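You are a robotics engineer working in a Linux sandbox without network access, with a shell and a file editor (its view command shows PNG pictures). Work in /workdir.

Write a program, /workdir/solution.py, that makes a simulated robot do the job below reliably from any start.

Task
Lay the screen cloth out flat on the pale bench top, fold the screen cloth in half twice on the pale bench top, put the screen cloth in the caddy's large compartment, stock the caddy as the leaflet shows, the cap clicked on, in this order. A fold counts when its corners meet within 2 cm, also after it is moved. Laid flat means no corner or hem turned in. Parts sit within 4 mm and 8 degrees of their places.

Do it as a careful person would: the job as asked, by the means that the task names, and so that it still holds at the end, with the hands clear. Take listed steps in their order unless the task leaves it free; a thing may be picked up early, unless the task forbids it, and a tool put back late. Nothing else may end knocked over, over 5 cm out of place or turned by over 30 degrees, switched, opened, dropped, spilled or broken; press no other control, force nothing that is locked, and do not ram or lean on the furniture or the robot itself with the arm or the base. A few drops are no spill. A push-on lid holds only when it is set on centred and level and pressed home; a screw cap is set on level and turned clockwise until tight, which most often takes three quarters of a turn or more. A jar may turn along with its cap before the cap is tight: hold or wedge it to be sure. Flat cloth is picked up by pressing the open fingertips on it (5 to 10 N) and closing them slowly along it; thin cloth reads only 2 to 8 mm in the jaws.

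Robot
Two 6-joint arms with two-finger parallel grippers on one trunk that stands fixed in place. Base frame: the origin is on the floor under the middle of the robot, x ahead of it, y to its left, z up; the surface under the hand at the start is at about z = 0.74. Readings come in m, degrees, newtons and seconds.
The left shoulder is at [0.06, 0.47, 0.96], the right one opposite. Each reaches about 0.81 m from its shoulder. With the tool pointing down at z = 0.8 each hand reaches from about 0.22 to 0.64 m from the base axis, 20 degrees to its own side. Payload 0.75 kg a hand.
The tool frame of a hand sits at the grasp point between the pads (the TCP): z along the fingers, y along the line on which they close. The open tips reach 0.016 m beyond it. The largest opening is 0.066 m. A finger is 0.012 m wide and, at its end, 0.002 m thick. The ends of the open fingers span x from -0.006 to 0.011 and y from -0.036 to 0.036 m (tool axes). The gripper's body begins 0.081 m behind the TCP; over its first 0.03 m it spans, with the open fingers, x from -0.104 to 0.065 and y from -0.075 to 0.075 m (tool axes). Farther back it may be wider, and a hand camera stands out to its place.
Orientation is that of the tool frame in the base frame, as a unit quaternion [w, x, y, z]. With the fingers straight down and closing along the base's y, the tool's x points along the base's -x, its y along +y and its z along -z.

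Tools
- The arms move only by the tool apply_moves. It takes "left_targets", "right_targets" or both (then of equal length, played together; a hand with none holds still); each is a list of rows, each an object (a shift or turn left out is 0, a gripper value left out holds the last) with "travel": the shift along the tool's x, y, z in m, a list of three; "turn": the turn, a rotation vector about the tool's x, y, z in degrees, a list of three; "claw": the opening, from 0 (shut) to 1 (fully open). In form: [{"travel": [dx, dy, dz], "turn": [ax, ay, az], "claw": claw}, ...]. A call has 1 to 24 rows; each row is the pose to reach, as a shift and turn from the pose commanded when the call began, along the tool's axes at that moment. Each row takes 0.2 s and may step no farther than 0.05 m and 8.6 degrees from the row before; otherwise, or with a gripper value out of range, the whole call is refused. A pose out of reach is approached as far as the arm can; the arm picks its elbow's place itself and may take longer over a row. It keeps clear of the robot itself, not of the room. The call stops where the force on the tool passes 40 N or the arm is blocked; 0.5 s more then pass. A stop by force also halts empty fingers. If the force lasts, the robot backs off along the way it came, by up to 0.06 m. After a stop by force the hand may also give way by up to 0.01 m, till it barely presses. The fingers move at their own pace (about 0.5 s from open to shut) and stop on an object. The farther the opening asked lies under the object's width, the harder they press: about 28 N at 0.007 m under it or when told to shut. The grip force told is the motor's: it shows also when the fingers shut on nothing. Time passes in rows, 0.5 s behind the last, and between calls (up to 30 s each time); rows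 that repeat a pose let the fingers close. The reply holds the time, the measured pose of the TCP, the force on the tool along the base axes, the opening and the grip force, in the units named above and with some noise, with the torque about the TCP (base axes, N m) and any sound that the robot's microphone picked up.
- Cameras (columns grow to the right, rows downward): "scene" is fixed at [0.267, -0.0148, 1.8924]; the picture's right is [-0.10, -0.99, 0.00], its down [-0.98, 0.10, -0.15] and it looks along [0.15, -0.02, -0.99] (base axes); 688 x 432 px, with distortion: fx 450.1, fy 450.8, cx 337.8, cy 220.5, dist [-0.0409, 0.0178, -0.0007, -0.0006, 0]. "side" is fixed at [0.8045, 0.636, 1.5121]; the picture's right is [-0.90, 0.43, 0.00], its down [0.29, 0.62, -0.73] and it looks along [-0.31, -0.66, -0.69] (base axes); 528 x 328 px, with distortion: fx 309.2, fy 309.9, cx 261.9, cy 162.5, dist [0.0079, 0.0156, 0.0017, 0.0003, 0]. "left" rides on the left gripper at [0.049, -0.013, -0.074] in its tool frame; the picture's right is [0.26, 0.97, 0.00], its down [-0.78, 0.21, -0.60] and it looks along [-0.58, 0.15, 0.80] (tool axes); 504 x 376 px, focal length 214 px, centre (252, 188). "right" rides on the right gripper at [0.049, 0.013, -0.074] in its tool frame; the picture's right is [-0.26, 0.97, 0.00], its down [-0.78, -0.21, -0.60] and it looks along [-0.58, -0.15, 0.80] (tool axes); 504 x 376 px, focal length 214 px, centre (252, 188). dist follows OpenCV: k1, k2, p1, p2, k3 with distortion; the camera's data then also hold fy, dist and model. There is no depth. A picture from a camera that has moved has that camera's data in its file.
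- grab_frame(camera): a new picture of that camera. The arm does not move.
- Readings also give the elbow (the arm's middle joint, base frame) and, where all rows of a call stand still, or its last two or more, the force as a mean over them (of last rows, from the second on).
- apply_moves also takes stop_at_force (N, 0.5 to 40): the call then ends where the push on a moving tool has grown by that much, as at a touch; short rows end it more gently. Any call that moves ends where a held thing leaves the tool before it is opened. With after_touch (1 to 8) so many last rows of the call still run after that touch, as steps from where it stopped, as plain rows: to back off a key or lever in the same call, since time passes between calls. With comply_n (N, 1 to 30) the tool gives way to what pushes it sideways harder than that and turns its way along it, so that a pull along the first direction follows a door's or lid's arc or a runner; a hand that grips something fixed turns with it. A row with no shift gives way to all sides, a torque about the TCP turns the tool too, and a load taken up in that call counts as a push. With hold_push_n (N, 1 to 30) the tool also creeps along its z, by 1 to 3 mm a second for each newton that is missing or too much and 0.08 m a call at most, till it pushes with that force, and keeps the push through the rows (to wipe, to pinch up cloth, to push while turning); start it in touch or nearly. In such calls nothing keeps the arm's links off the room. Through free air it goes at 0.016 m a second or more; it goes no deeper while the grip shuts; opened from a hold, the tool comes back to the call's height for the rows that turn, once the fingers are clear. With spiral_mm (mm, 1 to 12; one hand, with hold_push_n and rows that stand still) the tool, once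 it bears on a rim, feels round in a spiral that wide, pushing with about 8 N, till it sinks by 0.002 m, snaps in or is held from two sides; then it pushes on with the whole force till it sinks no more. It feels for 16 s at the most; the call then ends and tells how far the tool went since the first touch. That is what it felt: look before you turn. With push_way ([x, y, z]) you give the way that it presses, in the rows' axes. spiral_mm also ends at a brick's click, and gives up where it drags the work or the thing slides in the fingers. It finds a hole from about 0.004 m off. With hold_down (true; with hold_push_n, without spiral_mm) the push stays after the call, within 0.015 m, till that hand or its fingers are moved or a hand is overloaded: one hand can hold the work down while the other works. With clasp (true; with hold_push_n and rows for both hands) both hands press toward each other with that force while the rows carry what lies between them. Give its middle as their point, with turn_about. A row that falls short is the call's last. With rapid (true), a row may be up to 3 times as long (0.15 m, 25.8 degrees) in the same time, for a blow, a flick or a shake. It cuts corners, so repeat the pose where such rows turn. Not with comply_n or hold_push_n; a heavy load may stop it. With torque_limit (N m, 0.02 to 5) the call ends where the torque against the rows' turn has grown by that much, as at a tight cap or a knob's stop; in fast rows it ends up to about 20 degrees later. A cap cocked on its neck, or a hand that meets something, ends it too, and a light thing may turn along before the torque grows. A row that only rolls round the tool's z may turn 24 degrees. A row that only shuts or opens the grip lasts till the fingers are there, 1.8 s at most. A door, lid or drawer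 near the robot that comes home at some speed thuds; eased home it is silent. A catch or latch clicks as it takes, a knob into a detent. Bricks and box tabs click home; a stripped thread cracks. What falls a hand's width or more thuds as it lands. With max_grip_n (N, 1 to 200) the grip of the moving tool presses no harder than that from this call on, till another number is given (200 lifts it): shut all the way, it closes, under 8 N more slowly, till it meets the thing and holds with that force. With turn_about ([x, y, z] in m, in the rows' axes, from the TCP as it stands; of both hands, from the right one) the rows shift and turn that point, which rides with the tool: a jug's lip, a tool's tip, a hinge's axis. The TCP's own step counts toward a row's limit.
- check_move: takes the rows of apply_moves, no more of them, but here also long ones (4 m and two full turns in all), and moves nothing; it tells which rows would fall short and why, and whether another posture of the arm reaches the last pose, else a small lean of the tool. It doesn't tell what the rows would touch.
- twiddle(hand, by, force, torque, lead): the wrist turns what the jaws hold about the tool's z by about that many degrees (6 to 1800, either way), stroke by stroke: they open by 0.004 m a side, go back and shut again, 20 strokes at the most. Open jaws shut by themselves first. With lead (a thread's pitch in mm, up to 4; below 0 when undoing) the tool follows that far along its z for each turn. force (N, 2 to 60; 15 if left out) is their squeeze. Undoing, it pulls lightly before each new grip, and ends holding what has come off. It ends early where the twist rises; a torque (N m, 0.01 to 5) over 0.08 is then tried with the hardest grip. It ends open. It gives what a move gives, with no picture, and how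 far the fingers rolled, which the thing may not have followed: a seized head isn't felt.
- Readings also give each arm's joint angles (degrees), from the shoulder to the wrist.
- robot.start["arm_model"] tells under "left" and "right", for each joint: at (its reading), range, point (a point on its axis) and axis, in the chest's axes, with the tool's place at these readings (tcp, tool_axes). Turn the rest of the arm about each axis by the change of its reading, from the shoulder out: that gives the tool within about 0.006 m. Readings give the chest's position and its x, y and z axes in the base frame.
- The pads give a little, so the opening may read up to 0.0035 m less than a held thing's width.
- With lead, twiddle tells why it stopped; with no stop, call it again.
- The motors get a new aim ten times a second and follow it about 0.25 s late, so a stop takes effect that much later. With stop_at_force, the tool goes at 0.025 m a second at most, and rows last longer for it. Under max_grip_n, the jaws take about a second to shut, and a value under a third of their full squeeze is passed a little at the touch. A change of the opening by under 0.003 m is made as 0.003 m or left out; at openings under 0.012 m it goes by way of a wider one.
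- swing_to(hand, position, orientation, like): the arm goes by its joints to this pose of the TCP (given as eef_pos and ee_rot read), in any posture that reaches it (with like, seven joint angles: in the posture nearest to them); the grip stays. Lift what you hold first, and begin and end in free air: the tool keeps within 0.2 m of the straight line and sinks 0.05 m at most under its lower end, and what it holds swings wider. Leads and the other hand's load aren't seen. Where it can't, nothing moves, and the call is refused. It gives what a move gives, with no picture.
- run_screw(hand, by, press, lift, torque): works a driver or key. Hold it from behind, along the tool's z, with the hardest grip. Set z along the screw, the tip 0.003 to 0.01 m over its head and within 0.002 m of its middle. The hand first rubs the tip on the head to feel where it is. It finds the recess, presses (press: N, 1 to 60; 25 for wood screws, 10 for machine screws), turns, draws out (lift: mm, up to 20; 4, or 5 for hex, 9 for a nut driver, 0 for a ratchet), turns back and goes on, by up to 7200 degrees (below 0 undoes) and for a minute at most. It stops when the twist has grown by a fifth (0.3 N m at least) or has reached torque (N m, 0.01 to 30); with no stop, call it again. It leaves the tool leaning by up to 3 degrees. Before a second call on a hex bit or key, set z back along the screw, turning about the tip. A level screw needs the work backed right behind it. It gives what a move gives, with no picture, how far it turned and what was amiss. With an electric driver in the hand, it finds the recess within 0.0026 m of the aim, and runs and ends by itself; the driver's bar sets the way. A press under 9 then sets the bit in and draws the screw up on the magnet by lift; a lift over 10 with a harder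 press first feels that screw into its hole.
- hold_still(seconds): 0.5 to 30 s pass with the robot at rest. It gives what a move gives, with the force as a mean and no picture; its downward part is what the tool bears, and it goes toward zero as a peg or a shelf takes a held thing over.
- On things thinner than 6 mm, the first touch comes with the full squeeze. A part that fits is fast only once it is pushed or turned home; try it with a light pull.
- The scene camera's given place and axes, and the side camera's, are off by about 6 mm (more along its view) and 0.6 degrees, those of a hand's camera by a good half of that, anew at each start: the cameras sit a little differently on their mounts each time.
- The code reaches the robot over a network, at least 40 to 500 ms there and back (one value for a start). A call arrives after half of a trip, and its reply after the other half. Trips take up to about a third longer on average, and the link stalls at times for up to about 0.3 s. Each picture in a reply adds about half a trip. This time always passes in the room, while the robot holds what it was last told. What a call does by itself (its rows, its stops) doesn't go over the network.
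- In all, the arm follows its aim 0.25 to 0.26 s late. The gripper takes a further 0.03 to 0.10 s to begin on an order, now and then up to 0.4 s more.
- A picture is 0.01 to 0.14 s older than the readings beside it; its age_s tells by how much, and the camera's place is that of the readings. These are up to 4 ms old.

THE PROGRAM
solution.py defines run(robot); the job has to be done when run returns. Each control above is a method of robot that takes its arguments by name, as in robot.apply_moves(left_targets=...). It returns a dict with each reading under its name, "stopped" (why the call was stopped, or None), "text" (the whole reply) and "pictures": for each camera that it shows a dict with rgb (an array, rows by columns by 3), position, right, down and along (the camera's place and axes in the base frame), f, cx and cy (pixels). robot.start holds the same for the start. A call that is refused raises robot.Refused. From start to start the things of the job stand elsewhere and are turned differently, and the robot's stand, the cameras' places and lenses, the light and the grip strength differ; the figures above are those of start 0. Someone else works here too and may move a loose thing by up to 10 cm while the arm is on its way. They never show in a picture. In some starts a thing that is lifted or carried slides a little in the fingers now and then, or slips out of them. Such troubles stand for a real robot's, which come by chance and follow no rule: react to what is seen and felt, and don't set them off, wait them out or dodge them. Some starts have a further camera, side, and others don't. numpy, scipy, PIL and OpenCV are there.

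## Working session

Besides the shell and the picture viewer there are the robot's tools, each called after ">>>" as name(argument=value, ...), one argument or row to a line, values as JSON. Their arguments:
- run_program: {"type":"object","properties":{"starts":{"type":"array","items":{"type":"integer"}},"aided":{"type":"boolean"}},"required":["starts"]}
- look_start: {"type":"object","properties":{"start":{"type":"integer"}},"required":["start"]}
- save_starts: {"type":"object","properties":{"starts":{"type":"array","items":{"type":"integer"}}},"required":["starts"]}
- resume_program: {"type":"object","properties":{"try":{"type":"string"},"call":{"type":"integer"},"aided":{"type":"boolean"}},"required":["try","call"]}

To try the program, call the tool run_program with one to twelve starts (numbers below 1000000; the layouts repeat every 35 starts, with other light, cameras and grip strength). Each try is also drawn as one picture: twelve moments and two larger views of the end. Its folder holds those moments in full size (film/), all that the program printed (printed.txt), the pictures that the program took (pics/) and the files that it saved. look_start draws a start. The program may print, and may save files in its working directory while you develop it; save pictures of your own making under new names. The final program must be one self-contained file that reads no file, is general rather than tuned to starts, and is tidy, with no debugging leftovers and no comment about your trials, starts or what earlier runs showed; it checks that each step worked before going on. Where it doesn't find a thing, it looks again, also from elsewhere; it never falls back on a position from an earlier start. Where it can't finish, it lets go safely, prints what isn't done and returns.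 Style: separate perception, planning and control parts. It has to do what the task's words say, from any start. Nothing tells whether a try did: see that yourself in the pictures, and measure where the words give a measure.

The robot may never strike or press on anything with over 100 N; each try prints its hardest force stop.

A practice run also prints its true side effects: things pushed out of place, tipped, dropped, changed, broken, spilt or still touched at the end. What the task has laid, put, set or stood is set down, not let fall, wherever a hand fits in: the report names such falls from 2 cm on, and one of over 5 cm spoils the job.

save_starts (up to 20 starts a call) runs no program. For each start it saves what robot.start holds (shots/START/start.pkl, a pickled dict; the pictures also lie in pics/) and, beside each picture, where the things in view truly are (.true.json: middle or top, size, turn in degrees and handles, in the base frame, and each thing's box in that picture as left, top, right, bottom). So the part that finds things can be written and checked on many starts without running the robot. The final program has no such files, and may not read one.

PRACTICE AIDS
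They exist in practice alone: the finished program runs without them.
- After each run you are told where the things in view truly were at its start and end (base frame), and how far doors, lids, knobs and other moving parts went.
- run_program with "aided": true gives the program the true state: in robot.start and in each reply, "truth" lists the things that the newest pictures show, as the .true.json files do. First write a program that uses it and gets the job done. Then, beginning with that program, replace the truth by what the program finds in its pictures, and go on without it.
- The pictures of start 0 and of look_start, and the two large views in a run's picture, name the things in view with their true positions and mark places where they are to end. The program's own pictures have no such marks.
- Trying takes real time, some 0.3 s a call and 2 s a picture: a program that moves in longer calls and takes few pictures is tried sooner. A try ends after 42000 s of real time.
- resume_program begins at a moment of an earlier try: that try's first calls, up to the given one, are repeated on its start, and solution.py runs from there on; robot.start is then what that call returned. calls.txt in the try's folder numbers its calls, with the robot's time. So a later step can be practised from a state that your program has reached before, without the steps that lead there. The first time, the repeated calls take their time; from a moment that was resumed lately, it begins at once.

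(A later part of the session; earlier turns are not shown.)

```bash
cd /workdir/dev; cat data.py util.py | head -70; ls ../shots | wc -l; ls ../shots/0 ../shots/0/*; python3 - <<'E'
import json,glob
f=glob.glob('/workdir/shots/0/pics/*scene*.true.json')[0]
d=json.load(open(f))
for t in (d if isinstance(d,list) else d['things']): print(json.dumps(t)[:420])
E
```

```text
import pickle,glob,numpy as np
from lib import *
from util import sheet
def unpack(d):
    v=View.__new__(View); v.rgb=d['rgb']; v.pose=Pose(d['place'],d['axes']); v.focal=d['focal']; v.centre=d['centre']; v.distortion=d['dist']; v.cache={}; v.joints=None
    v.hidden=np.zeros(v.rgb.shape[:2],bool); v.tag=d.get('tag'); v.side=d.get("side")
    if v.side: v.hidden=finger_mask(v,Pose(CAMERA_PLACE[v.side],CAMERA_AXES[v.side]),0.066)
    return v
STARTS=[2,6,8,13,19,21,27,31]
def get(s):
    d=pickle.load(open(f'/workdir/runs/031_start{s}/data.pkl','rb'))
    return unpack(d['scene']),[unpack(v) for v in d['views']],{**d['truth2'],**d['truth']}
def crop(v,p,r,k):
    c=v.project(np.array(p)); M=np.array([[k,0,r*k-k*c[0]],[0,k,r*k-k*c[1]]])
    return cv2.warpAffine(np.clip(v.rgb,0,255).astype(np.uint8),M,(int(2*r*k),int(2*r*k)),flags=cv2.INTER_CUBIC)
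COL={'wood':(200,170,120),'cloth':(255,255,0),'tray':(0,200,170),'grey':(110,110,130),'white':(255,255,255),'blue':(0,60,255),'green':(0,255,0),'red':(255,0,0),'orange':(255,128,0),'dark':(40,0,0)}
def classes(v):
    colour_match(v,'wood'); D=v.cache['distances']; w=copy.copy(v); w.rgb=np.array([COL[k] for k in D],np.uint8)[np.argmin(list(D.values()),0)]; return w
import pickle, json, numpy as np, cv2
from PIL import Image
def load(s):
    return pickle.load(open(f'/workdir/shots/{s}/start.pkl','rb'))
def truth(s):
    out={}
    import glob
    for f in sorted(glob.glob(f'/workdir/shots/{s}/pics/*.true.json')):
        for t in json.load(open(f))['things']:
            out.setdefault(t['name'],t)
    for t in json.load(open(f'/workdir/shots/{s}/pics/000_scene.true.json'))['things']:
        out[t['name']]=t
    return out
def sheet(ims,cols,name,labels=None):
    h=max(i.shape[0] for i in ims); w=max(i.shape[1] for i in ims)
    rows=(len(ims)+cols-1)//cols
    S=np.zeros((rows*h,cols*w,3),np.uint8)
    for k,i in enumerate(ims):
        i=i.copy()
        if i.ndim==2: i=np.dstack([i]*3)
        if labels: cv2.putText(i,str(labels[k]),(4,18),0,0.6,(255,0,255),2)
        S[k//cols*h:k//cols*h+i.shape[0],k%cols*w:k%cols*w+i.shape[1]]=i
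    Image.fromarray(S).save(f'/workdir/view/{name}.png')
def proj(p,X):
    X=np.atleast_2d(np.asarray(X,float))
    R=np.array([p['right'],p['down'],p['along']]); c=(X-np.array(p['position']))@R.T
    x=c[:,0]/c[:,2]; y=c[:,1]/c[:,2]
    if 'dist' in p:
        k1,k2,p1,p2,k3=p['dist']; r2=x*x+y*y; k=1+k1*r2+k2*r2*r2+k3*r2**3
        x,y=x*k+2*p1*x*y+p2*(r2+2*x*x), y*k+p1*(r2+2*y*y)+2*p2*x*y
    uv=np.c_[p['f']*x+p['cx'],p.get('fy',p['f'])*y+p['cy']]
    uv[c[:,2]<0.02]=np.nan
    return uv
def drawpoly(im,p,P,s=1,col=(255,0,0),closed=True):
    P=np.asarray(P,float)
    n=len(P)
    for i in range(n if closed else n-1):
        Q=P[i]+np.linspace(0,1,30)[:,None]*(P[(i+1)%n]-P[i])
        uv=(proj(p,Q)+0.5)*s-0.5
        for a,b in zip(uv[:-1],uv[1:]):
            if np.isfinite(a).all() and np.isfinite(b).all() and abs(a).max()<5000 and abs(b).max()<5000:
                cv2.line(im,tuple((a*16).astype(int)),tuple((b*16).astype(int)),col,1,cv2.LINE_AA,4)
def rect(c,sx,sy,z,yaw=0):
    a=np.radians(yaw); R=np.array([[np.cos(a),-np.sin(a)],[np.sin(a),np.cos(a)]])
    return np.array([list(np.array(c[:2])+R@[i*sx/2,j*sy/2])+[z] for i,j in [(1,1),(1,-1),(-1,-1),(-1,1)]])
def ortho(p,x0=0.2,x1=0.8,y0=-0.6,y1=0.5,res=0.0015,z=0.74,img=None):
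    xs=np.arange(x1,x0,-res); ys=np.arange(y1,y0,-res)
    X,Y=np.meshgrid(xs,ys,indexing='ij')
    uv=proj(p,np.c_[X.ravel(),Y.ravel(),np.full(X.size,z)]).reshape(*X.shape,2)
    uv=np.nan_to_num(uv,nan=-100).astype(np.float32)
    return cv2.remap(p['rgb'] if img is None else img,uv[...,0],uv[...,1],cv2.INTER_CUBIC)
35
../shots/0/start.pkl

../shots/0:
pics
start.pkl

../shots/0/pics:
000_left.json
000_left.png
000_left.true.json
000_right.json
000_right.png
000_right.true.json
000_scene.json
000_scene.png
000_scene.true.json
000_side.json
000_side.png
000_side.true.json
{"name": "screen cloth", "centre": [0.488, 0.124, 0.759], "corners": [[0.393, 0.064, 0.764], [0.432, -0.009, 0.767], [0.597, 0.109, 0.745], [0.482, 0.215, 0.745]], "top_z": 0.809, "own_corners": [[0.597, 0.109, 0.745], [0.553, 0.144, 0.741], [0.482, 0.215, 0.745], [0.432, -0.009, 0.767]], "lies_open": 0.31, "box": [237, 168, 324, 242]}
{"name": "pale bench top", "top": [0.645, -0.14, 0.74], "size": [1.24, 0.79], "yaw": 90.0}
{"name": "caddy's large compartment", "top": [0.464, -0.435, 0.744], "size": [0.202, 0.2], "yaw": -90.0}
{"name": "screen cleaner", "centre": [0.41, 0.305, 0.799], "size": [0.036, 0.036, 0.118], "yaw": 159.0, "tilt": 0, "foot_top_z": [0.74, 0.858], "box": [194, 236, 212, 253]}
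{"name": "dusting brush", "centre": [0.33, 0.185, 0.8], "size": [0.024, 0.024, 0.112], "yaw": -90.0, "tilt": 0, "foot_top_z": [0.744, 0.856], "box": [240, 265, 256, 276]}
{"name": "swab tube", "centre": [0.348, 0.106, 0.789], "size": [0.027, 0.027, 0.09], "yaw": -46.0, "tilt": 0, "foot_top_z": [0.744, 0.834], "box": [273, 254, 288, 267]}
{"name": "air bulb", "centre": [0.304, -0.095, 0.801], "size": [0.05, 0.05, 0.122], "yaw": -39.0, "tilt": 0, "foot_top_z": [0.74, 0.862], "box": [354, 260, 374, 280]}
{"name": "pump cap", "centre": [0.425, 0.205, 0.755], "size": [0.027, 0.027, 0.031], "yaw": 130.0, "tilt": 0, "foot_top_z": [0.74, 0.771], "box": [236, 230, 248, 241]}
{"name": "supplies tray", "centre": [0.33, 0.18, 0.749], "size": [0.25, 0.08, 0.018], "yaw": -90.0, "tilt": 0, "foot_top_z": [0.74, 0.758], "box": [206, 251, 305, 293]}
```

```bash
cd /workdir/dev; cat > a10.py <<'E'
from util import *
ims=[]
for s in range(35):
    st=load(s); T=truth(s); b=T['pale bench top']['top']; dx,dy=b[0]-0.645,b[1]+0.14
    ims.append(ortho(st['pictures']['scene'],0.22+dx,0.76+dx,-0.3+dy,0.5+dy,0.0032))
sheet(ims,7,'a',labels=list(range(35)))
E
python3 a10.py
```

```text
(no output)
```

View /workdir/view/a.png

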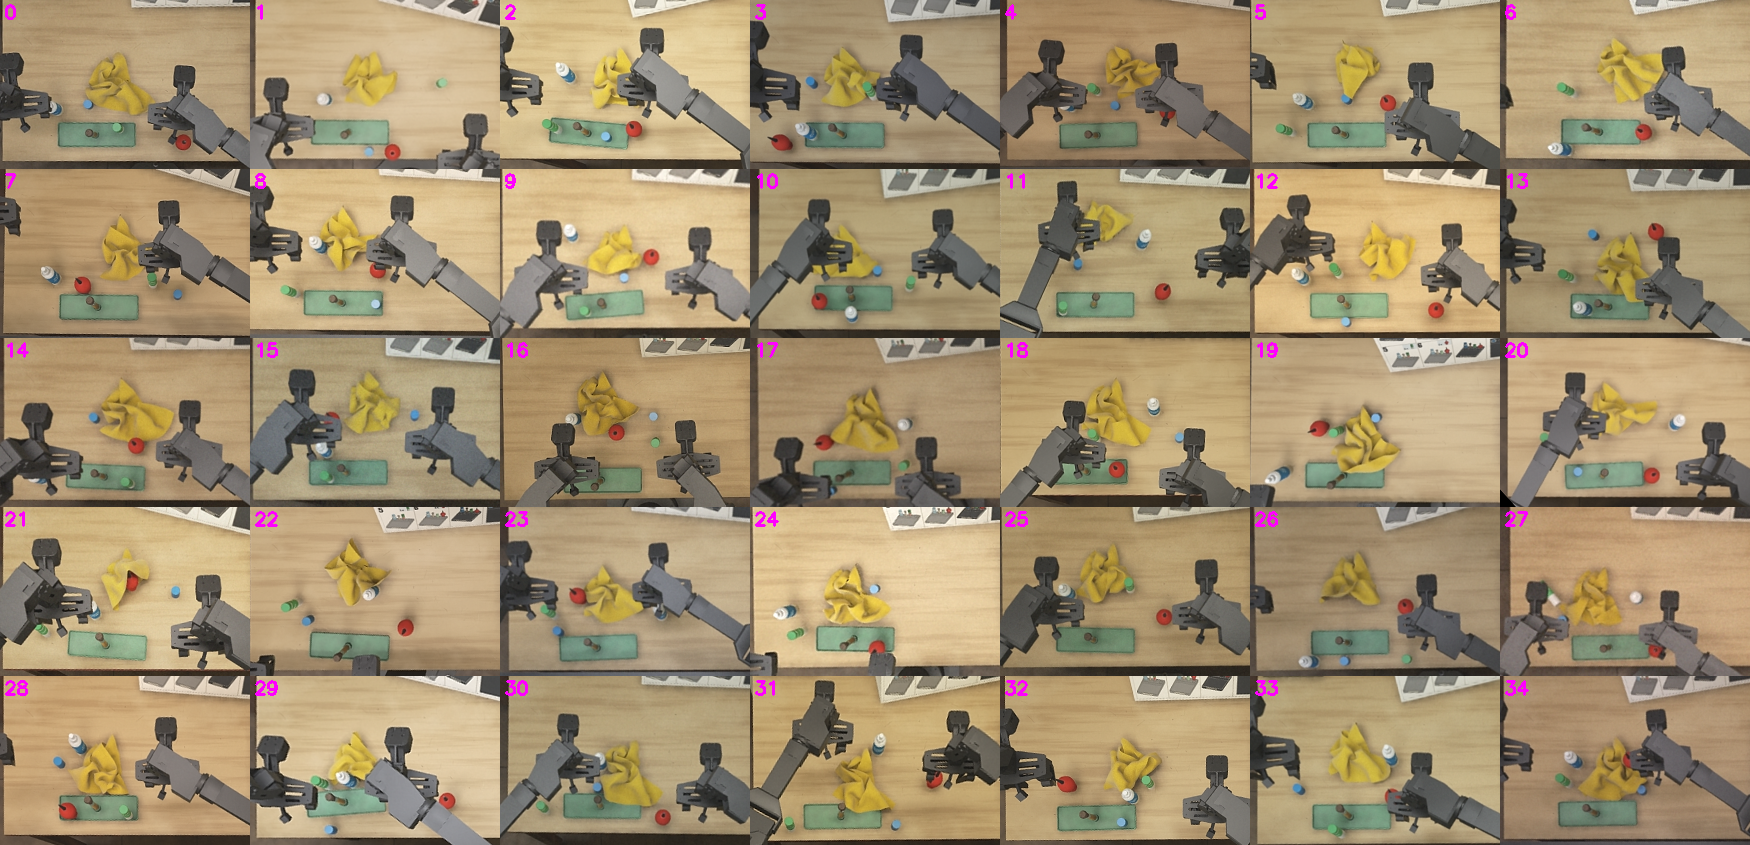

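```bash
cd /workdir/dev; cat kd.py a6.py; ./lg.sh 034 '8' 'MISHAP|TROUBLE|END|inspect' 230 | head -50; ls ../runs/034_start*/k*held.pkl | wc -l;  ls ../runs/033_start*/k*held.pkl | wc -l
```

```text
import glob,pickle,sys
from util import *
from lib import *
def unpack(d):
    v=View(dict(rgb=d['rgb'].astype(np.float32),position=d['place'],right=d['axes'][:,0],down=d['axes'][:,1],along=d['axes'][:,2],f=d['focal'][0],fy=d['focal'][1],cx=d['centre'][0]+.5,cy=d['centre'][1]+.5,dist=d['dist'])); v.hidden=d['hidden']; return v
PN={p.name:p for p in PARTS}
def kept(pat):
    out=[]
    for f in sorted(glob.glob('/workdir/runs/'+pat)):
        d=pickle.load(open(f,'rb')); d['view']=unpack(d['view']); d['f']=f.split('runs/')[1][:-4].replace('_start','s'); out.append(d)
    return out
def im8(v): return np.ascontiguousarray(np.clip(v.rgb,0,255).astype(np.uint8))
def dots(im,px,c=(255,0,255),k=1):
    for p in px: cv2.circle(im,(int((p[0]+.5)*k*16-8),int((p[1]+.5)*k*16-8)),10,c,-1,cv2.LINE_AA,4)
from kd import *
for s in (13,19,27,31):
  for d in kept('033_start%s/k*.pkl'%s):
    if 'part' not in d or 'grip' in d['f'] or d['guess'][0][1]>-0.3: continue
    g=Sighting(PN[d['part']],*d['guess']); h=Pose(*d['hand']);  f=fit_held(d['view'],g,h); T=d['truth'][d['part']]
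    c=np.r_[T['centre'][:2],T['centre'][2]-g.part.height/2]-np.r_[{13:(-.0005,-.0045),19:(-.0018,-.0022),27:(-.0046,-.003),31:(.0014,0)}[s],0]
    x=''
    if g.part is BULB: f2=fit_held(d['view'],replace(g,part=replace(BULB,soft=())),h); x=((f2.foot-c)*1000).round(1),round(f2.tilt,1)
    print(d['f'],d['part'][-5:],'guess',((g.foot-c)*1000).round(1),'fit',((f.foot-c)*1000).round(1),'tilt %.1f true %s'%(f.tilt,T['tilt']),'score %.2f'%f.score,x)
== 8
[53 t125] inspect shift [-26.4, 1.2, 13.9] tilt 26.8 score 0.50 foot [467.5, 167.1, 774.6] w 0.0343 TRUE([448, 196] foot 753 tilt 1)
[53 t125] MISHAP there is no way to carry the screen cleaner
[56 t130] inspect shift [1.1, -0.7, -3.3] tilt 0.1 score 0.50 foot [436.2, 240.4, 786.2] w 0.0343 TRUE([424, 247] foot 769 tilt 27)
[58 t133] inspect shift [1.3, 0.5, -4.9] tilt 0.3 score 0.51 foot [437.2, 241, 760.8] w 0.0343 TRUE([424, 247] foot 739 tilt 28)
[76 t166] inspect shift [-30.9, 0.3, -7.7] tilt 24.5 score 0.74 foot [332.7, 255.9, 793.1] w 0.0251 TRUE([308, 279] foot 785 tilt 2)
[78 t171] inspect shift [0.1, 0.5, -0.2] tilt 0.1 score 0.74 foot [556.4, 321.6, 784.7] w 0.0248 TRUE([542, 327] foot 780 tilt 25)
[80 t174] inspect shift [0.4, 0, 0.1] tilt 0.3 score 0.74 foot [555.6, 322.2, 753.2] w 0.0248 TRUE([541, 327] foot 749 tilt 25)
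[91 t192] TROUBLE no hand can get at the screen cleaner
[95 t202] MISHAP the dusting brush has moved
[100 t213] MISHAP the dusting brush has moved
[110 t234] inspect shift [-0.5, 1.1, 0.2] tilt 0.1 score 0.75 foot [282.8, 135.5, 784.4] w 0.0149 TRUE([281, 135] foot 784 tilt 2)
[113 t243] inspect shift [1.1, -0.8, 0.6] tilt 0.2 score 0.76 foot [576.2, -433.4, 791.1] w 0.0149 TRUE([574, -431] foot 789 tilt 1)
[115 t248] inspect shift [0.1, -0.3, 0.2] tilt 0 score 0.77 foot [555.2, -460.2, 790.4] w 0.0149 TRUE([553, -458] foot 789 tilt 1)
[128 t270] TROUBLE no hand can get at the swab tube
[139 t291] inspect shift [-1, -1.7, 1.6] tilt 0.4 score 0.74 foot [379.7, 15.9, 782.9] w 0.0424 TRUE([376, 16] foot 784 tilt 0)
[142 t301] inspect shift [0.5, 0.6, -0.6] tilt 0.2 score 0.76 foot [551.9, -515.7, 793.3] w 0.0424 TRUE([550, -513] foot 792 tilt 0)
[144 t305] inspect shift [0.2, 0.2, 0.2] tilt 0.1 score 0.76 foot [551.9, -560.3, 779.5] w 0.0424 TRUE([550, -558] foot 779 tilt 0)
[156 t324] END ['TRUE([421, 250] foot 736 tilt 90)', 'TRUE([275, 24] foot 744 tilt 0)', 'TRUE([553, -457] foot 744 tilt 0)', 'TRUE([564, 318] foot 734 tilt 90)', 'TRUE([553, -558] foot 744 tilt 0)']
132
96
```

```bash
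cd /workdir/src; python3 - <<'E'
import re
s=open('23_things_view.py').read()
a=s.index('def crispness'); b=s.index('def guesses_at')
new='''def shown_edges(view, sighting, above=0.0):
    """The pixels and normals of a part's edges in a picture, from some height up, and the weight of those not shown."""
    points, ways = sighting.edges(view.pose.place)
    pixels = view.project(points)
    shown = view.inside(pixels, 2) & (sample(view.hidden, pixels) == 0) & (points[:, 2] > above)
    return pixels[shown], normals_of(pixels[shown], view.project(points[shown] + 0.0005 * ways[shown])), 0.1 * (~shown).sum()


def crispness(view, sighting, scale, above=0.0, fewest=10):
    """From 0 to 1: how clearly the picture has the part's edges, within scale pixels. Too few edges count as missing."""
    if ("logs", scale) not in view.cache:
        view.cache["logs", scale] = log_colours(view.rgb, 0.7 * scale) * np.float32([1.5, 1.5, 1.0])
    pixels, normals, unseen = shown_edges(view, sighting, above)
    if not len(pixels):
        return 0.0
    one, other = remap(view.cache["logs", scale], np.float32([pixels + scale * normals, pixels - scale * normals]))
    contrast = length(one - other)
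    return float((contrast / (contrast + 0.15)).sum() / max(len(pixels) + unseen, fewest))


def fit_edges(view, moved, steps, starts, above=0.0):
    """The sighting, of all that moved gives for values of about the size of steps, whose edges and colours show best."""
    steps, fewest = np.array(steps), max(0.9 * len(shown_edges(view, moved(starts[0]), above)[0]), 10)
    merit = lambda x, scale: crispness(view, moved(x), scale, above, fewest) - 0.006 * np.log1p((x / steps) ** 2).sum()
    with_colour = lambda x, scale: merit(x, scale) + 0.2 * moved(x).scored(view).score
    starts = starts[:1] + sorted(starts[1:], key=lambda x: -with_colour(x, 3))[:2]
    fits = [climb(lambda x: merit(x, 1), climb(lambda x: merit(x, 3), start, steps, 1), steps / 2, 1) for start in starts]
    best = moved(max(fits, key=lambda x: with_colour(x, 1)))
    return replace(best, score=crispness(view, best, 1, above, fewest))


def fit_held(view, guess, hand):
    """A part between the pads: it may have slid, or turned about the line on which they close."""
    def moved(x):
        turn = turn_matrix(np.radians(x[3] * hand.axes[:, 1] + x[4] * np.cross(hand.axes[:, 1], guess.axis)))
        return Sighting(guess.part, hand.place + turn @ (guess.foot - hand.place + hand.axes @ x[:3]), turn @ guess.axis)

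    slides = [np.r_[-slide / 1000 * UP @ hand.axes, turn, 0] for slide in (*range(0, 41, 4), -5, -10)
              for turn in (0, -5, 5, -11, 11, -18, 18, -27, 27)]
    seen = fit_edges(view.unmasked(), moved, [0.002, 0.001, 0.002, 2, 0.7], slides)
    return replace(seen, axis=guess.axis) if seen.axis @ guess.axis > np.cos(np.radians(3)) else seen


def fit_seated(view, guess, above):
    """A part that should stand in its place, though maybe a little aslant or too high."""
    moved = lambda x: Sighting(guess.part, guess.foot + x[:3], unit(guess.axis + np.r_[np.radians(x[3:]), 0]))
    starts = [[x, y, 0, 0, 0] for x in (0, -0.004, 0.004) for y in (0, -0.004, 0.004)]
    return fit_edges(view, moved, [0.002, 0.002, 0.001, 1, 1], starts, above)


'''
open('23_things_view.py','w').write(s[:a]+new+s[b:])
E
cd ../dev; python3 build.py; cat > a11.py <<'E'
from kd import *
import time
from multiprocessing import Pool
D=[d for d in kept('034_start*/k*held.pkl')]
def one(i):
    d=D[i]; rng=np.random.default_rng(i)
    g=Sighting(PN[d['part']],*d['guess']); h=Pose(*d['hand']); T=d['truth'][d['part']]
    t=time.time(); f=fit_held(d['view'],g,h); t=time.time()-t
    out='%s %s lean %.0f moved %.1f dz %.1f tilt %.1f true %s sc %.2f col %.2f t%.1f'%(d['f'][3:-5],d['part'][-5:],np.degrees(np.arccos(-h.axes[2,2])),1000*length(f.foot-g.foot),1000*(f.middle[2]-T['centre'][2]),f.tilt,T['tilt'],f.score,replace(f).scored(d['view'].unmasked()).score,t)
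    sl=rng.uniform(0,0.03 if g.part is not CAP else 0.008); R=turn_matrix(h.axes[:,1]*np.radians(rng.uniform(-12,12)))
    g2=Sighting(g.part,h.place+R@(f.foot+UP*sl-h.place),R@f.axis); f2=fit_held(d['view'],g2,h)
    e=1000*length(f2.foot-f.foot)
    return out+' | slide %.0f err %.1f sc %.2f'%(sl*1000,e,f2.score), e>3 or abs(f.tilt-T['tilt'])>4 or abs(f.middle[2]-T['centre'][2])>0.008 or f.score<0.55
with Pool(2) as p: R=p.map(one,range(0,len(D)))
for o,b in R:
    if b: print(o)
print(len(R),sum(b for o,b in R)); print(R[0][0])
E
time OMP_NUM_THREADS=1 python3 a11.py
```

```text
s18/k146 brush lean 38 moved 1.4 dz -0.2 tilt 0.2 true 1 sc 0.72 col 0.14 t0.9 | slide 29 err 13.0 sc 0.62
s2/k131 p cap lean 44 moved 1.3 dz -0.6 tilt 3.6 true 4 sc 0.69 col 0.30 t0.6 | slide 0 err 3.4 sc 0.70
s2/k255  tube lean 0 moved 2.6 dz -1.6 tilt 0.2 true 1 sc 0.70 col 0.61 t1.1 | slide 27 err 10.0 sc 0.59
s23/k055 eaner lean 12 moved 1.9 dz -0.8 tilt 0.1 true 0 sc 0.62 col -0.28 t1.3 | slide 22 err 9.3 sc 0.49
s23/k192  tube lean 0 moved 1.0 dz -0.9 tilt 0.2 true 0 sc 0.72 col 0.72 t1.3 | slide 25 err 11.8 sc 0.56
s23/k231  bulb lean 0 moved 1.3 dz -0.2 tilt 0.2 true 0 sc 0.69 col 0.68 t0.8 | slide 24 err 9.8 sc 0.66
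s8/k056 eaner lean 15 moved 1.1 dz 11.8 tilt 0.1 true 27 sc 0.49 col 0.49 t1.3 | slide 19 err 14.4 sc 0.51
s8/k058 eaner lean 15 moved 6.9 dz 8.1 tilt 0.3 true 28 sc 0.49 col 0.54 t1.4 | slide 25 err 21.2 sc 0.39
s8/k076  tube lean 0 moved 1.9 dz -0.8 tilt 0.3 true 2 sc 0.68 col 0.64 t0.9 | slide 20 err 10.5 sc 0.66
s8/k078  tube lean 24 moved 0.6 dz 0.7 tilt 0.1 true 25 sc 0.74 col 0.73 t0.9 | slide 24 err 3.8 sc 0.68
s8/k080  tube lean 25 moved 0.3 dz 1.4 tilt 0.3 true 25 sc 0.74 col 0.71 t1.1 | slide 26 err 0.2 sc 0.74
132 11
s18/k055 eaner lean 45 moved 2.8 dz -1.0 tilt 3.1 true 0 sc 0.62 col 0.29 t1.2 | slide 19 err 0.0 sc 0.62
real	2m11.860s
user	4m4.919s
sys	0m2.142s
```

```bash
cd /workdir/src; grep -n "def fit_held" -A 12 23_things_view.py | head -20; ls ../runs | tail -3
```

```text
247:def fit_held(view, guess, hand):
248-    """A part between the pads: it may have slid, or turned about the line on which they close."""
249-    def moved(x):
250-        turn = turn_matrix(np.radians(x[3] * hand.axes[:, 1] + x[4] * np.cross(hand.axes[:, 1], guess.axis)))
251-        return Sighting(guess.part, hand.place + turn @ (guess.foot - hand.place + hand.axes @ x[:3]), turn @ guess.axis)
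252-
253-    slides = [np.r_[-slide / 1000 * UP @ hand.axes, turn, 0] for slide in (*range(0, 41, 4), -5, -10)
254-              for turn in (0, -5, 5, -11, 11, -18, 18, -27, 27)]
255-    seen = fit_edges(view.unmasked(), moved, [0.002, 0.001, 0.002, 2, 0.7], slides)
256-    return replace(seen, axis=guess.axis) if seen.axis @ guess.axis > np.cos(np.radians(3)) else seen
257-
258-
259-def fit_seated(view, guess, above):
035_start2
035_start26
035_start32
```

```bash
cd /workdir/src; python3 - <<'E'
s=open('23_things_view.py').read()
s=s.replace('''def fit_held(view, guess, hand):
    """A part between the pads: it may have slid, or turned about the line on which they close."""
''','''def fit_held(view, guess, hand, again=True):
    """A part between the pads: it may have slid, or turned about the line on which they close."""
''')
s=s.replace('''    return replace(seen, axis=guess.axis) if seen.axis @ guess.axis''','''    if again and length(seen.foot - guess.foot) > 0.006:
        return fit_held(view, seen, hand, again=False)
    return replace(seen, axis=guess.axis) if seen.axis @ guess.axis''')
open('23_things_view.py','w').write(s)

s=open('24_bench.py').read()
s=s.replace('''COLLAR = 0.103 ''','''TRUNK = [Solid(np.zeros(2), 0.843, half=(0.16, 0.284)), Solid(np.zeros(2), 0.808, half=(0.189, 0.5)),
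         *(Solid(SHOULDER[side][:2], 0.885, 0.121) for side in SIDES)]      # what the arms keep clear of by themselves
COLLAR = 0.103 ''')
s=s.replace('''"""The wall on the right, the leads, and the leaflet that leans away at the back."""''','''"""The robot's trunk, the leaflet that leans away at the back, the wall on the right, and the leads."""''')
s=s.replace('''        return back + [Solid(self.place(0.3, BENCH_WIDTH + 0.3), 2.0, half=(1.0, 0.3)),
                       Solid(''','''        return TRUNK + back + [Solid(self.place(0.3, BENCH_WIDTH + 0.3), 2.0, half=(1.0, 0.3)),
                               Solid(''')
s=s.replace('''        found = find_parts(self.without_seated(view), self.floor_at, wanted, least=0.38)
''','''        found = find_parts(self.without_seated(view), self.floor_at, wanted, least=0.38)
        for q, f in found.items(): log('hand sees', q.name, mm(f.foot), 'tilt %.0f col %.2f crisp %.2f' % (f.tilt, f.score, crispness(view, f, 2)), true_part(RIG[0], q))  #D
''')
open('24_bench.py','w').write(s)

s=open('30_plan_base.py').read()
s=s.replace('''                        ball_box([0.03, -0.03, -0.11], [0.068, 0.03, -0.066], 0.018)])''','''                        ball_box([0.03, -0.03, -0.11], [0.068, 0.03, -0.066], 0.018), [[0, 0, -HAND, 0.042]]])''')
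open('30_plan_base.py','w').write(s)

s=open('50_control.py').read()
s=s.replace("friction = np.array([0.06, 0.17 + 1.7 * shoulder, 0.42, 0.08, 0.2, 0.15])","friction = np.array([0.13, 0.17 + 1.7 * shoulder, 0.45, 0.08, 0.2, 0.18])")
s=s.replace("(aim - self.aim) / 0.04, -1, 1)","(aim - self.aim) / 0.08, -1, 1)")
open('50_control.py','w').write(s)
E
cd ../dev; python3 build.py; cat > fake.py <<'E'
from lib import *
def fake_bench(dx=0,dy=0):
    b=Bench.__new__(Bench); b.corner=np.array([0.25+dx,0.48+dy]); b.tray=replace(TRAY,middle=np.array([0.33+dx,0.18+dy])); b.caddy=replace(CADDY,middle=np.array([0.5+dx,-0.435+dy])); b.cloth=None; b.loose={BRUSH:resting(BRUSH,b.tray.middle,0.744)}; b.seated=[]; return b
ERR={s:ArmErrors(s) for s in SIDES}
E
cat > a12.py <<'E'
from fake import *
import time
b=fake_bench()
for part,p in ((BOTTLE,(0.43,0.25)),(TUBE,(0.56,0.32)),(CAP,(0.45,0.0)),(BULB,(0.45,-0.1)),(BRUSH,(0.45,0.05))):
  for side in SIDES:
    out=[]
    for be in range(0,360,45):
        sg=resting(part,np.array(p),0.74,be)
        t={l:best_grasp(ERR[side],sg,l,wide_opening(part),b.solids([part])) for l in (46,52,58,-42,-48,-54)}
        up={l:grasp_cost(ERR[side],grasp_pose(resting(part,np.array(p),0.77),be+(0 if l>0 else 180),l),0.03,b.solids([part]),None) for l in t}
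        out.append(''.join('.' if not t[l] else 'X' if up[l] is not None else 't' for l in t))
    put=[best_grasp(ERR[side],resting(part,np.array(p),0.74),l,narrow_opening(part),b.solids([part])) is not None for l in (46,52,58,-42,-48,-54)]
    print(part.name,side,out,put)
E
python3 a12.py
```

```text
screen cleaner left ['.Xt..t', '.ttttt', '.ttXXt', '......', '......', '......', '..X..X', '......'] [True, True, True, True, True, True]
screen cleaner right ['......', '......', '......', '......', '......', '......', '......', '......'] [False, False, False, False, False, False]
swab tube left ['......', '......', '.ttttt', '.ttttt', '.t....', '.ttttt', '......', '......'] [True, True, True, True, True, True]
swab tube right ['......', '......', '......', '......', '......', '......', '......', '......'] [False, False, False, False, False, False]
pump cap left ['......', '......', '.ttttt', '......', '.ttttt', '......', '......', '......'] [True, True, True, True, False, False]
pump cap right ['......', '......', '......', '......', '.ttttt', '......', '.ttttt', '......'] [True, True, True, True, False, False]
air bulb left ['......', '......', '......', '......', '......', '......', '......', '......'] [True, True, True, True, True, True]
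air bulb right ['......', '......', '......', 'XXXXXX', 'tttttt', '....tt', 'tttttt', 'XXtXXX'] [True, True, True, True, True, True]
dusting brush left ['......', '..t...', 'tttttt', '......', '.ttttt', '......', '......', '......'] [True, True, True, True, True, True]
dusting brush right ['......', '......', '......', '......', '......', '.tt.tt', 'tttttt', '......'] [True, True, True, True, True, True]
```

```bash
cd /workdir/src; python3 - <<'E'
s=open('23_things_view.py').read()
s=s.replace('''    least_lean: float = 0.0       # the fingers must come at this angle to its axis, or more
''','''    leans: tuple = (0, 12, 22, 30, 38, 45, 52)          # the angles to its axis at which the fingers may come
''')
s=s.replace('''(1, 4), 0.058, 0.016, 88, 38)''','''(1, 4), 0.058, 0.016, 88,
             (38, 45, 52))''')
open('23_things_view.py','w').write(s)

s=open('32_plan_parts.py').read()
a=s.index('def plan_transfer'); b=s.index('def pose_to_put')
s=s[:a]+'''def plan_transfer(errors, bench, sighting, goals, failed=()):
    """The best way to take a part to the first of the goals that can be reached; None if none can."""
    part, solids = sighting.part, bench.solids(without=[sighting.part])
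    to_stand = bool(goals) and goals[0].standing
    leans = part.leans if sighting.standing else (52, 58, -48, -54) if to_stand else (90, -90, 70, -70)
    takes = {lean: best_grasp(errors, sighting, lean, wide_opening(part), solids, bench.cloth) for lean in leans}
    takes = {lean: take for lean, take in takes.items() if take and (sighting.standing or not to_stand or raising_path(
        errors, grasp_pose(sighting, take[1], lean), sighting, solids))}
    for goal in goals if takes else ():
        on_bottle = goal.foot[2] > CARRY_Z
        around_goal = bench.solids(without=[part, BOTTLE]) if on_bottle else solids
        puts = {lean: best_grasp(errors, goal, lean, narrow_opening(part), around_goal) for lean in takes}
        plans = [Transfer(errors.side, lean, takes[lean][1], goal, put[1],
                          takes[lean][0] + put[0] + (lean / (11 if on_bottle else 40)) ** 2) for lean, put in puts.items() if put]
        if plans:
            tries = lambda plan: sum((other.side, other.lean) == (plan.side, plan.lean) for other in failed)
            return min(plans, key=lambda plan: plan.cost + 2 * tries(plan))
    return None


def raising_path(errors, hand, held, solids):
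    """A way to lift a lying part and stand it upright in the air; None if there is none."""
    raised = hand.shifted(UP * 0.045)
    upright = Sighting(held.part, at_height(raised.point(PADS), CARRY_Z), UP)
    goals = [pose_to_put(hand, held, upright, yaw) for yaw in range(0, 360, 20)]
    for goal in sorted(goals, key=lambda goal: length(turn_vector(hand.axes.T @ goal.axes))):
        path = straight(raised, goal, 0.08) if reach_left(errors, goal) > 6 else []
        if path and all(reach_left(errors, pose) > 1 and clearance(loaded_balls(hand, held, pose), solids) > 0.003
                        for pose in path[::-2]):
            return straight(hand, raised, 0.08) + path
    return None


def loaded_balls(hand, held, pose):
    """A hand and the part that it holds, when the hand has gone to another pose."""
    return np.vstack([hand_balls(pose, held.part.grip_width), held.carried(hand, pose).balls()])


'''+s[b:]
a=s.index('def carry_path'); b=s.index('    z = max(hand.place[2]')
s=s[:a]+'''def carry_path(errors, hand, held, goal, solids):
    """A way for a hand with a part: low, round what stands in the way, else over it. None if there is none."""
    solids = [solid for solid in solids if solid.top > CARRY_Z]
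    room = lambda pose: clearance(loaded_balls(hand, held, pose), solids)
    ends = [(end.place, min(room(end) - 0.001, 0.002)) for end in (hand, goal)]

    def fits(path, margin):
        return all(reach_left(errors, pose) > 0.5 and
                   room(pose) > min(margin, *(least + 0.4 * length(pose.place - place) for place, least in ends))
                   for pose in path[len(path) // 2::2] + path[:len(path) // 2:2])

'''+s[b:]
s=s.replace('''    tall = [solid for solid in solids if solid.top > CARRY_Z]
    solids = tall or solids
''','')
s=s.replace('''        load = held.carried(hand, there)
        balls = np.vstack([hand_balls(there, held.part.grip_width), load.balls()])
''','''        load, balls = held.carried(hand, there), loaded_balls(hand, held, there)
''')
open('32_plan_parts.py','w').write(s)

s=open('52_part_skills.py').read()
s=s.replace('''        if stopped:
            raise Mishap(f"the hand was stopped: {stopped}")
''','''        if stopped or length(self.arm.pose.tip - self.arm.goal.tip) > 0.025:
            self.rig.resume(self.side)
            raise Mishap(f"the hand fell short: {stopped}")
''')
s=s.replace('''        rig.settle(self.side)
''','''        rig.settle(self.side)
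        if length(self.arm.pose.tip - pose.tip) > 0.004:
            raise Mishap(f"the hand does not get to the {self.part.name}")
''')
a=s.index('    def lift'); b=s.index('    def inspect')
s=s[:a]+'''    def lift(self):
        """Raise the part to carrying height, upright."""
        if self.held.standing:
            self.go_to(self.arm.goal.shifted(UP * (CARRY_Z - self.held.foot[2])))
        else:
            self.go(self.checked(raising_path(self.arm.errors, self.grip, self.held, self.bench.solids())))
        self.inspect()
        if self.foot[2] < CARRY_Z - 0.006:
            self.go_to(self.arm.goal.shifted(UP * (CARRY_Z - self.foot[2])))
            self.inspect()

    def checked(self, path):
        if path is None:
            raise Mishap(f"there is no way to carry the {self.part.name}")
        return path

'''+s[b:]
s=s.replace('''        path = carry_path(self.arm.errors, hand, self.held.carried(self.grip, hand), pose, self.bench.solids())
        if path is None:
            raise Mishap(f"there is no way to carry the {self.part.name}")
        self.go(path)
''','''        self.go(self.checked(carry_path(self.arm.errors, hand, self.held.carried(self.grip, hand), pose, self.bench.solids())))

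    def lower(self, deepest):
        """Go down by small steps till the hand lags behind because the part bears on something."""
        for _ in range(int(deepest / 0.003)):
            if self.arm.pose.tip[2] - self.arm.goal.tip[2] > 0.0015:
                break
            self.go_to(self.arm.goal.shifted(-UP * 0.003), speed=0.02)
''')
s=s.replace('''        """Stand the part on the bench, and see that it stays up."""
        self.carry(''','''        """Stand the part on the bench, and see that it stays up."""
        self.lift() if self.view is None else None
        self.carry(''').replace('''        self.lift() if self.view is None else None
''','')
s=s.replace('''        self.go_to(self.pose_for(foot - UP * 0.002), speed=0.02)
''','''        self.go_to(self.pose_for(foot - UP * 0.002), speed=0.02)
        self.lower(0.012)
''')
s=s.replace('''    def find_socket(self):''','''    def stand_up(self):
        self.lift()
        self.set_down(self.plan.goal.foot)

    def lay_down(self):
        """Take a lying part to where it can be stood up."""
        pose = grasp_pose(self.plan.goal, self.plan.put_yaw, self.plan.lean)
        self.go_to(self.arm.goal.shifted(UP * 0.045))
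        self.carry(pose.shifted(UP * 0.045))
        self.go_to(pose, speed=0.05)
        self.bench.loose[self.part] = self.plan.goal
        self.let_go()

    def find_socket(self):''')
s=s.replace('''        """Stand the part in its socket."""
''','''        """Stand the part in its socket."""
        self.lift()
''')
a=s.index('    def put_on_bottle')
s=s[:a]+'''    def put_on_bottle(self):
        """Set the cap on the bottle's collar."""
        self.lift()
        self.sink(self.find_collar)
        self.go_to(self.arm.goal.shifted(-UP * 0.003), speed=0.03)
        self.let_go()


def press_cap(rig, top):
    """Press on the top of the cap with the right hand's shut fingers; True if it clicks."""
    arm, radial = rig.arms["right"], heading(top - SHOULDER["right"])
    pose = reaching(arm.errors, top + at_height(0.005 * direction(radial), 0.0), radial, least=6)
    push = -UP - at_height(0.35 * direction(radial), 0)             # the soft arm gives outwards
    rig.fetch("right", pose.shifted(UP * 0.04), 0.0)
    rig.move("right", pose.shifted(UP * 0.016))
    rig.ease_down("right", pose.shifted(UP * 0.004))
    rig.move("right", pose, speed=0.02)
    idle = arm.force[2]
    for depth in np.arange(0.01, 0.085, 0.008):
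        stopped = rig.move("right", pose.shifted(push * depth), speed=0.03)["stopped"]
        log('press', round(depth, 3), mm(arm.pose.tip - pose.tip), arm.force, true_part(rig, CAP))  #D
        if stopped or "snap" in rig.heard or abs(arm.force[2] - idle) > 30 or length(arm.pose.tip - pose.tip) > 0.009:
            break
    rig.move("right", pose, pose.shifted(UP * 0.02), speed=0.05)
    rig.withdraw("right")
    return "snap" in rig.heard
'''
open('52_part_skills.py','w').write(s)

s=open('50_control.py').read()
s=s.replace('''    def withdraw(self, side):
        """Draw the hand back along its fingers to a safe height, and learn its commanded pose anew if that is in doubt."""
        arm = self.arms[side]
        if arm.goal.tip[2] < SAFE_Z - 0.015:
            self.move(side, drawn_back(arm.goal))
        if not arm.in_step or length(arm.pose.tip - arm.goal.tip) > 0.006:
            self.swing(side, arm.pose.shifted(UP * 0.01))
''','''    def resume(self, side):
        """After a stop or a move that fell short, make the commanded pose known again."""
        self.swing(side, self.arms[side].pose.shifted(UP * 0.01))

    def withdraw(self, side):
        """Draw the hand back along its fingers to a safe height."""
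        arm = self.arms[side]
        if arm.pose.tip[2] < SAFE_Z - 0.018:
            self.move(side, drawn_back(arm.goal))
        if not arm.in_step or length(arm.pose.tip - arm.goal.tip) > 0.006:
            self.resume(side)
            if arm.pose.tip[2] < SAFE_Z - 0.018:
                self.move(side, drawn_back(arm.goal))
''')
open('50_control.py','w').write(s)

s=open('62_part_jobs.py').read()
a=s.index('def handle(')
s=s[:a]+'''def handle(rig, bench, part, plan, finish):
    """Take a part and finish with it as told. After a mishap, stand it somewhere if it is still held."""
    handler = Handler(rig, bench, part, plan)
    try:
        handler.take()
        finish(handler)
        return True
    except Mishap as mishap:
        log('MISHAP', mishap)  #D
        bench.failed[part].append(plan)
        rescue(handler)
        return False


def rescue(handler):
    """Stand a held part on a free spot close by; failing that, lower it where it is."""
    rig, side, part = handler.rig, handler.side, handler.part
    try:
        if handler.held and handler.view:
            here = handler.held.carried(handler.grip, handler.arm.goal).foot
            handler.go_to(handler.arm.goal.shifted(UP * max(OVER_CADDY_Z - here[2], 0.035 * (part is CAP))))
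            for spot in free_spots(handler.bench, part, [], lambda spots: length(spots - here[:2])):
                grasp = best_grasp(handler.arm.errors, spot, handler.plan.lean, narrow_opening(part), handler.bench.solids())
                if grasp:
                    handler.plan.put_yaw = grasp[1]
                    return handler.set_down(spot.foot)
    except Mishap as mishap:
        log('MISHAP in rescue', mishap)  #D
    try:
        if handler.held:
            handler.lower(handler.arm.pose.tip[2] - BENCH_Z)
    except Mishap:
        pass
    handler.let_go()


def shift_part(rig, bench, part, keep_out, cost):
    """Bring a part to the cheapest free spot that a hand can reach; False if there is no way."""
    sighting = locate(rig, bench, part)
    for stand, side in itertools.product((True,) if sighting.standing else (True, False), SIDES):
        reach = lambda spots: abs(length(spots - SHOULDER[side][:2]) - 0.44) - (0.17 if stand else 0.05)
        goals = free_spots(bench, part, keep_out if stand else [], lambda spots: cost(spots) + 20 * np.maximum(reach(spots), 0))
        if not stand:
            goals = [resting(part, goal.foot, BENCH_Z, heading(SHOULDER[side] - goal.foot) + turn)
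                     for goal in goals for turn in (0, -30, 30)]
        plan = plan_transfer(rig.errors[side], bench, sighting, goals, bench.failed[part])
        if plan:
            handle(rig, bench, part, plan, Handler.stand_up if stand else Handler.lay_down)
            return True
    return False


def make_way(rig, bench, part, keep_out):
    """Move the nearest neighbour of a part that no hand can get at."""
    here = bench.loose[part].middle[:2]
    apart = {other: length(sighting.middle[:2] - here) for other, sighting in bench.loose.items() if other is not part}
    return any(shift_part(rig, bench, other, keep_out + [Solid(here, 0, radius=0.17)], lambda spots: length(spots - here))
               for other in sorted(apart, key=lambda other: (other is BRUSH, apart[other])) if apart[other] < 0.16)


def clear_room(rig, bench):
    """Stand the parts aside that are in the way of the work on the cloth; give the last picture of the bench."""
    left_out = []
    for _ in range(12):
        scene = survey(rig, bench)
        in_way = [part for part in bench.in_the_way() if part not in left_out]
        if not in_way:
            break
        part = max(in_way, key=lambda part: bench.loose[part].middle[1])
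        here, keep_out = bench.loose[part].middle[:2], [bench.work_area(0.09)]
        if not shift_part(rig, bench, part, keep_out, lambda spots: length(spots - here) - spots[:, 1]):
            left_out.append(part)
    return scene


def stock_part(rig, bench, part):
    """Put one part in its place, by way of the middle of the bench if the right hand cannot reach it."""
    relay = lambda spots: length(spots - [bench.corner[0] + 0.14, -0.06])
    for _ in range(12):
        survey(rig, bench)
        sighting, rig.heard = locate(rig, bench, part), ""
        plan = sighting.standing and plan_transfer(rig.errors["right"], bench, sighting, [bench.seat(part)], bench.failed[part])
        if plan and plan.cost < 8:
            if handle(rig, bench, part, plan, Handler.put_on_bottle if part is CAP else Handler.seat):
                seen = bench.in_seat(rig.look("right"), part)
                if seen:
                    bench.seated.append(part)
                    return click_cap(rig, seen) if part is CAP else None
        elif not shift_part(rig, bench, part, [], relay) and not make_way(rig, bench, part, []):
            raise Trouble(f"no hand can get at the {part.name}")
    raise Trouble(f"the {part.name} could not be put in its place")


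def click_cap(rig, cap):
    if "snap" not in rig.heard and not any(press_cap(rig, cap.at(CAP.height)) for _ in range(3)):
        raise Trouble("the cap does not click on")
'''
open('62_part_jobs.py','w').write(s)

s=open('24_bench.py').read()
s=s.replace('''        self.loose, self.seated = {}, []
''','''        self.loose, self.seated = {}, []
        self.failed = {part: [] for part in PARTS}          # the ways to handle each part that have not worked
''')
s=s.replace('''        """Whether a picture from close by shows the part in its place."""''','''        """The part, if a picture from close by shows it in its place."""''')
s=s.replace('''        return seen.score > 0.42 and length(seen.middle - seat.middle) < 0.007 and seen.tilt < 7
''','''        return seen if seen.score > 0.42 and length(seen.middle - seat.middle) < 0.007 and seen.tilt < 7 else None

    def work_area(self, margin=0.0):
        """The part of the bench that the work on the cloth needs."""
        return Solid(self.place(0.25, 0.68), 0, margin, (0.3, 0.34))

    def in_the_way(self):
        """The loose parts that stand in the work area or by the cloth."""
        near_cloth = lambda sighting: self.cloth is not None and self.cloth.depth(sighting.balls()).max() > -0.045
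        return [part for part, sighting in self.loose.items() if (part is not BRUSH or not self.tray.beside(sighting.foot) < 0)
                and (self.work_area().beside(sighting.middle) < 0 or near_cloth(sighting))]
''')
open('24_bench.py','w').write(s)
E
cat > ../dev/t1.py <<'E'
def run(robot):
    rig=begin(robot); bench=Bench(get_ready(rig)); checkpoint(rig,'ready')
    try:
        top(rig,'clear',clear_room(rig,bench)); checkpoint(rig,'clear'); log('CLEAR',[true_part(rig,p) for p in PARTS],[p.name for p in bench.in_the_way()])
    except Exception: log(traceback.format_exc()); return
    for part in PARTS:
        try:
            if part is CAP and BOTTLE not in bench.seated: continue
            stock_part(rig,bench,part); checkpoint(rig,part.name[-4:].strip())
        except Trouble as e: log('TROUBLE',e)
        except Exception: log(traceback.format_exc()); break
    survey(rig,bench); log('END',[true_part(rig,p) for p in PARTS])
E
cd ../dev; python3 build.py dbg.py t1.py; sed -i 's/b.seated=\[\];/b.seated=[]; b.failed={p:[] for p in PARTS};/' fake.py; cat > a12.py <<'E'
from fake import *
import time
b=fake_bench()
for part,p in ((BOTTLE,(0.43,0.25)),(TUBE,(0.56,0.32)),(CAP,(0.45,0.0)),(BULB,(0.45,-0.1))):
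    out=[]; t=time.time()
    for be in range(0,360,45):
        sg=resting(part,np.array(p),0.74,be); r=''
        for stand,side in itertools.product((True,False),SIDES):
            reach = lambda spots: abs(length(spots - SHOULDER[side][:2]) - 0.44) - (0.17 if stand else 0.05)
            goals = free_spots(b, part, [], lambda spots: length(spots-p) + 20 * np.maximum(reach(spots), 0))
            if not stand: goals = [resting(part, goal.foot, BENCH_Z, heading(SHOULDER[side] - goal.foot) + turn) for goal in goals for turn in (0, -30, 30)]
            plan=plan_transfer(ERR[side],b,sg,goals)
            if plan:
                r=side[0]+('S' if stand else 'L')
                if not stand: r+='+' if plan_transfer(ERR[side],b,plan.goal,[resting(part,plan.goal.middle,0.74)]) else '-'
                break
        out.append(r)
    print(part.name,out,round(time.time()-t,1))
E
python3 a12.py
```

```text
screen cleaner ['lS', 'lS', 'lS', 'lL-', 'lL-', 'lL-', 'lS', 'lL-'] 0.6
swab tube ['lL-', 'lL-', 'lS', 'lS', 'lS', 'lS', 'lL-', 'lL-'] 0.5
pump cap ['', '', 'lS', 'lL-', 'lS', 'rL-', 'rS', ''] 0.5
air bulb ['rL+', 'rL+', 'rL+', 'rS', 'rS', 'rS', 'rS', 'rS'] 0.9
```

```bash
cd /workdir/src; python3 - <<'E'
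s=open('32_plan_parts.py').read()
s=s.replace('''def peeping_pose(''','''def plan_shift(errors, bench, sighting, keep_out, cost):
    """How to stand a part on the cheapest free spot; else how to lay it where it can be stood up. None if neither works."""
    part, failed = sighting.part, bench.failed[sighting.part]
    too_far = lambda side, spots, slack: 20 * np.maximum(abs(length(spots - SHOULDER[side][:2]) - 0.44) - slack, 0)
    for side in SIDES:
        goals = free_spots(bench, part, keep_out, lambda spots: cost(spots) + too_far(side, spots, 0.17))
        plan = plan_transfer(errors[side], bench, sighting, goals, failed)
        if plan:
            return plan
    for side in () if sighting.standing else SIDES:
        spots = free_spots(bench, part, [], lambda spots: length(spots - sighting.middle[:2]) + too_far(side, spots, 0.06))
        for spot, bearing in itertools.product(spots, range(0, 360, 45)):
            goal = resting(part, spot.foot, BENCH_Z, bearing)
            plan = plan_transfer(errors[side], bench, sighting, [goal], failed)
            if plan and plan_transfer(errors[side], bench, goal, [spot]):
                return plan
    return None


def peeping_pose(''')
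open('32_plan_parts.py','w').write(s)
s=open('62_part_jobs.py').read()
a=s.index('def shift_part('); b=s.index('def make_way')
s=s[:a]+'''def shift_part(rig, bench, part, keep_out, cost):
    """Bring a part to the cheapest free spot that a hand can reach; False if there is no way."""
    plan = plan_shift(rig.errors, bench, locate(rig, bench, part), keep_out, cost)
    if plan:
        handle(rig, bench, part, plan, Handler.stand_up if plan.goal.standing else Handler.lay_down)
    return plan is not None


'''+s[b:]
open('62_part_jobs.py','w').write(s)
E
cd ../dev; python3 build.py dbg.py t1.py; cat > a12.py <<'E'
from fake import *
import time
b=fake_bench()
for part,p in ((BOTTLE,(0.43,0.25)),(TUBE,(0.56,0.32)),(CAP,(0.45,0.0)),(BULB,(0.45,-0.1)),(TUBE,(0.29,-0.1)),(BOTTLE,(0.6,0.0))):
    out=[]; t=time.time()
    for be in range(0,360,45):
        plan=plan_shift(ERR,b,resting(part,np.array(p),0.74,be),[],lambda s:length(s-p))
        out.append(plan and plan.side[0]+'LS'[plan.goal.standing])
    print(part.name,out,round(time.time()-t,1))
E
python3 a12.py
```

```text
screen cleaner ['lS', 'lS', 'lS', 'lL', 'lL', 'lL', 'lS', 'lL'] 0.9
swab tube ['lL', 'lL', 'lS', 'lS', 'lS', 'lS', 'lL', 'lL'] 0.6
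pump cap [None, None, 'lS', 'lL', 'lS', 'rL', 'rS', None] 1.2
air bulb ['rL', 'rL', 'rL', 'rS', 'rS', 'rS', 'rS', 'rS'] 1.4
swab tube ['rS', 'lS', 'lS', 'lL', 'rL', 'rL', 'rS', 'rS'] 1.4
screen cleaner [None, None, None, None, None, None, None, None] 1.5
```

```bash
cd /workdir/src; sed -i 's/else (90, -90, 70, -70)$/else (90, -90, 70, -70, 110, -110, 52, -52, 128)/' 32_plan_parts.py; cd ../dev; python3 build.py dbg.py t1.py
```

```text
(no output)
```

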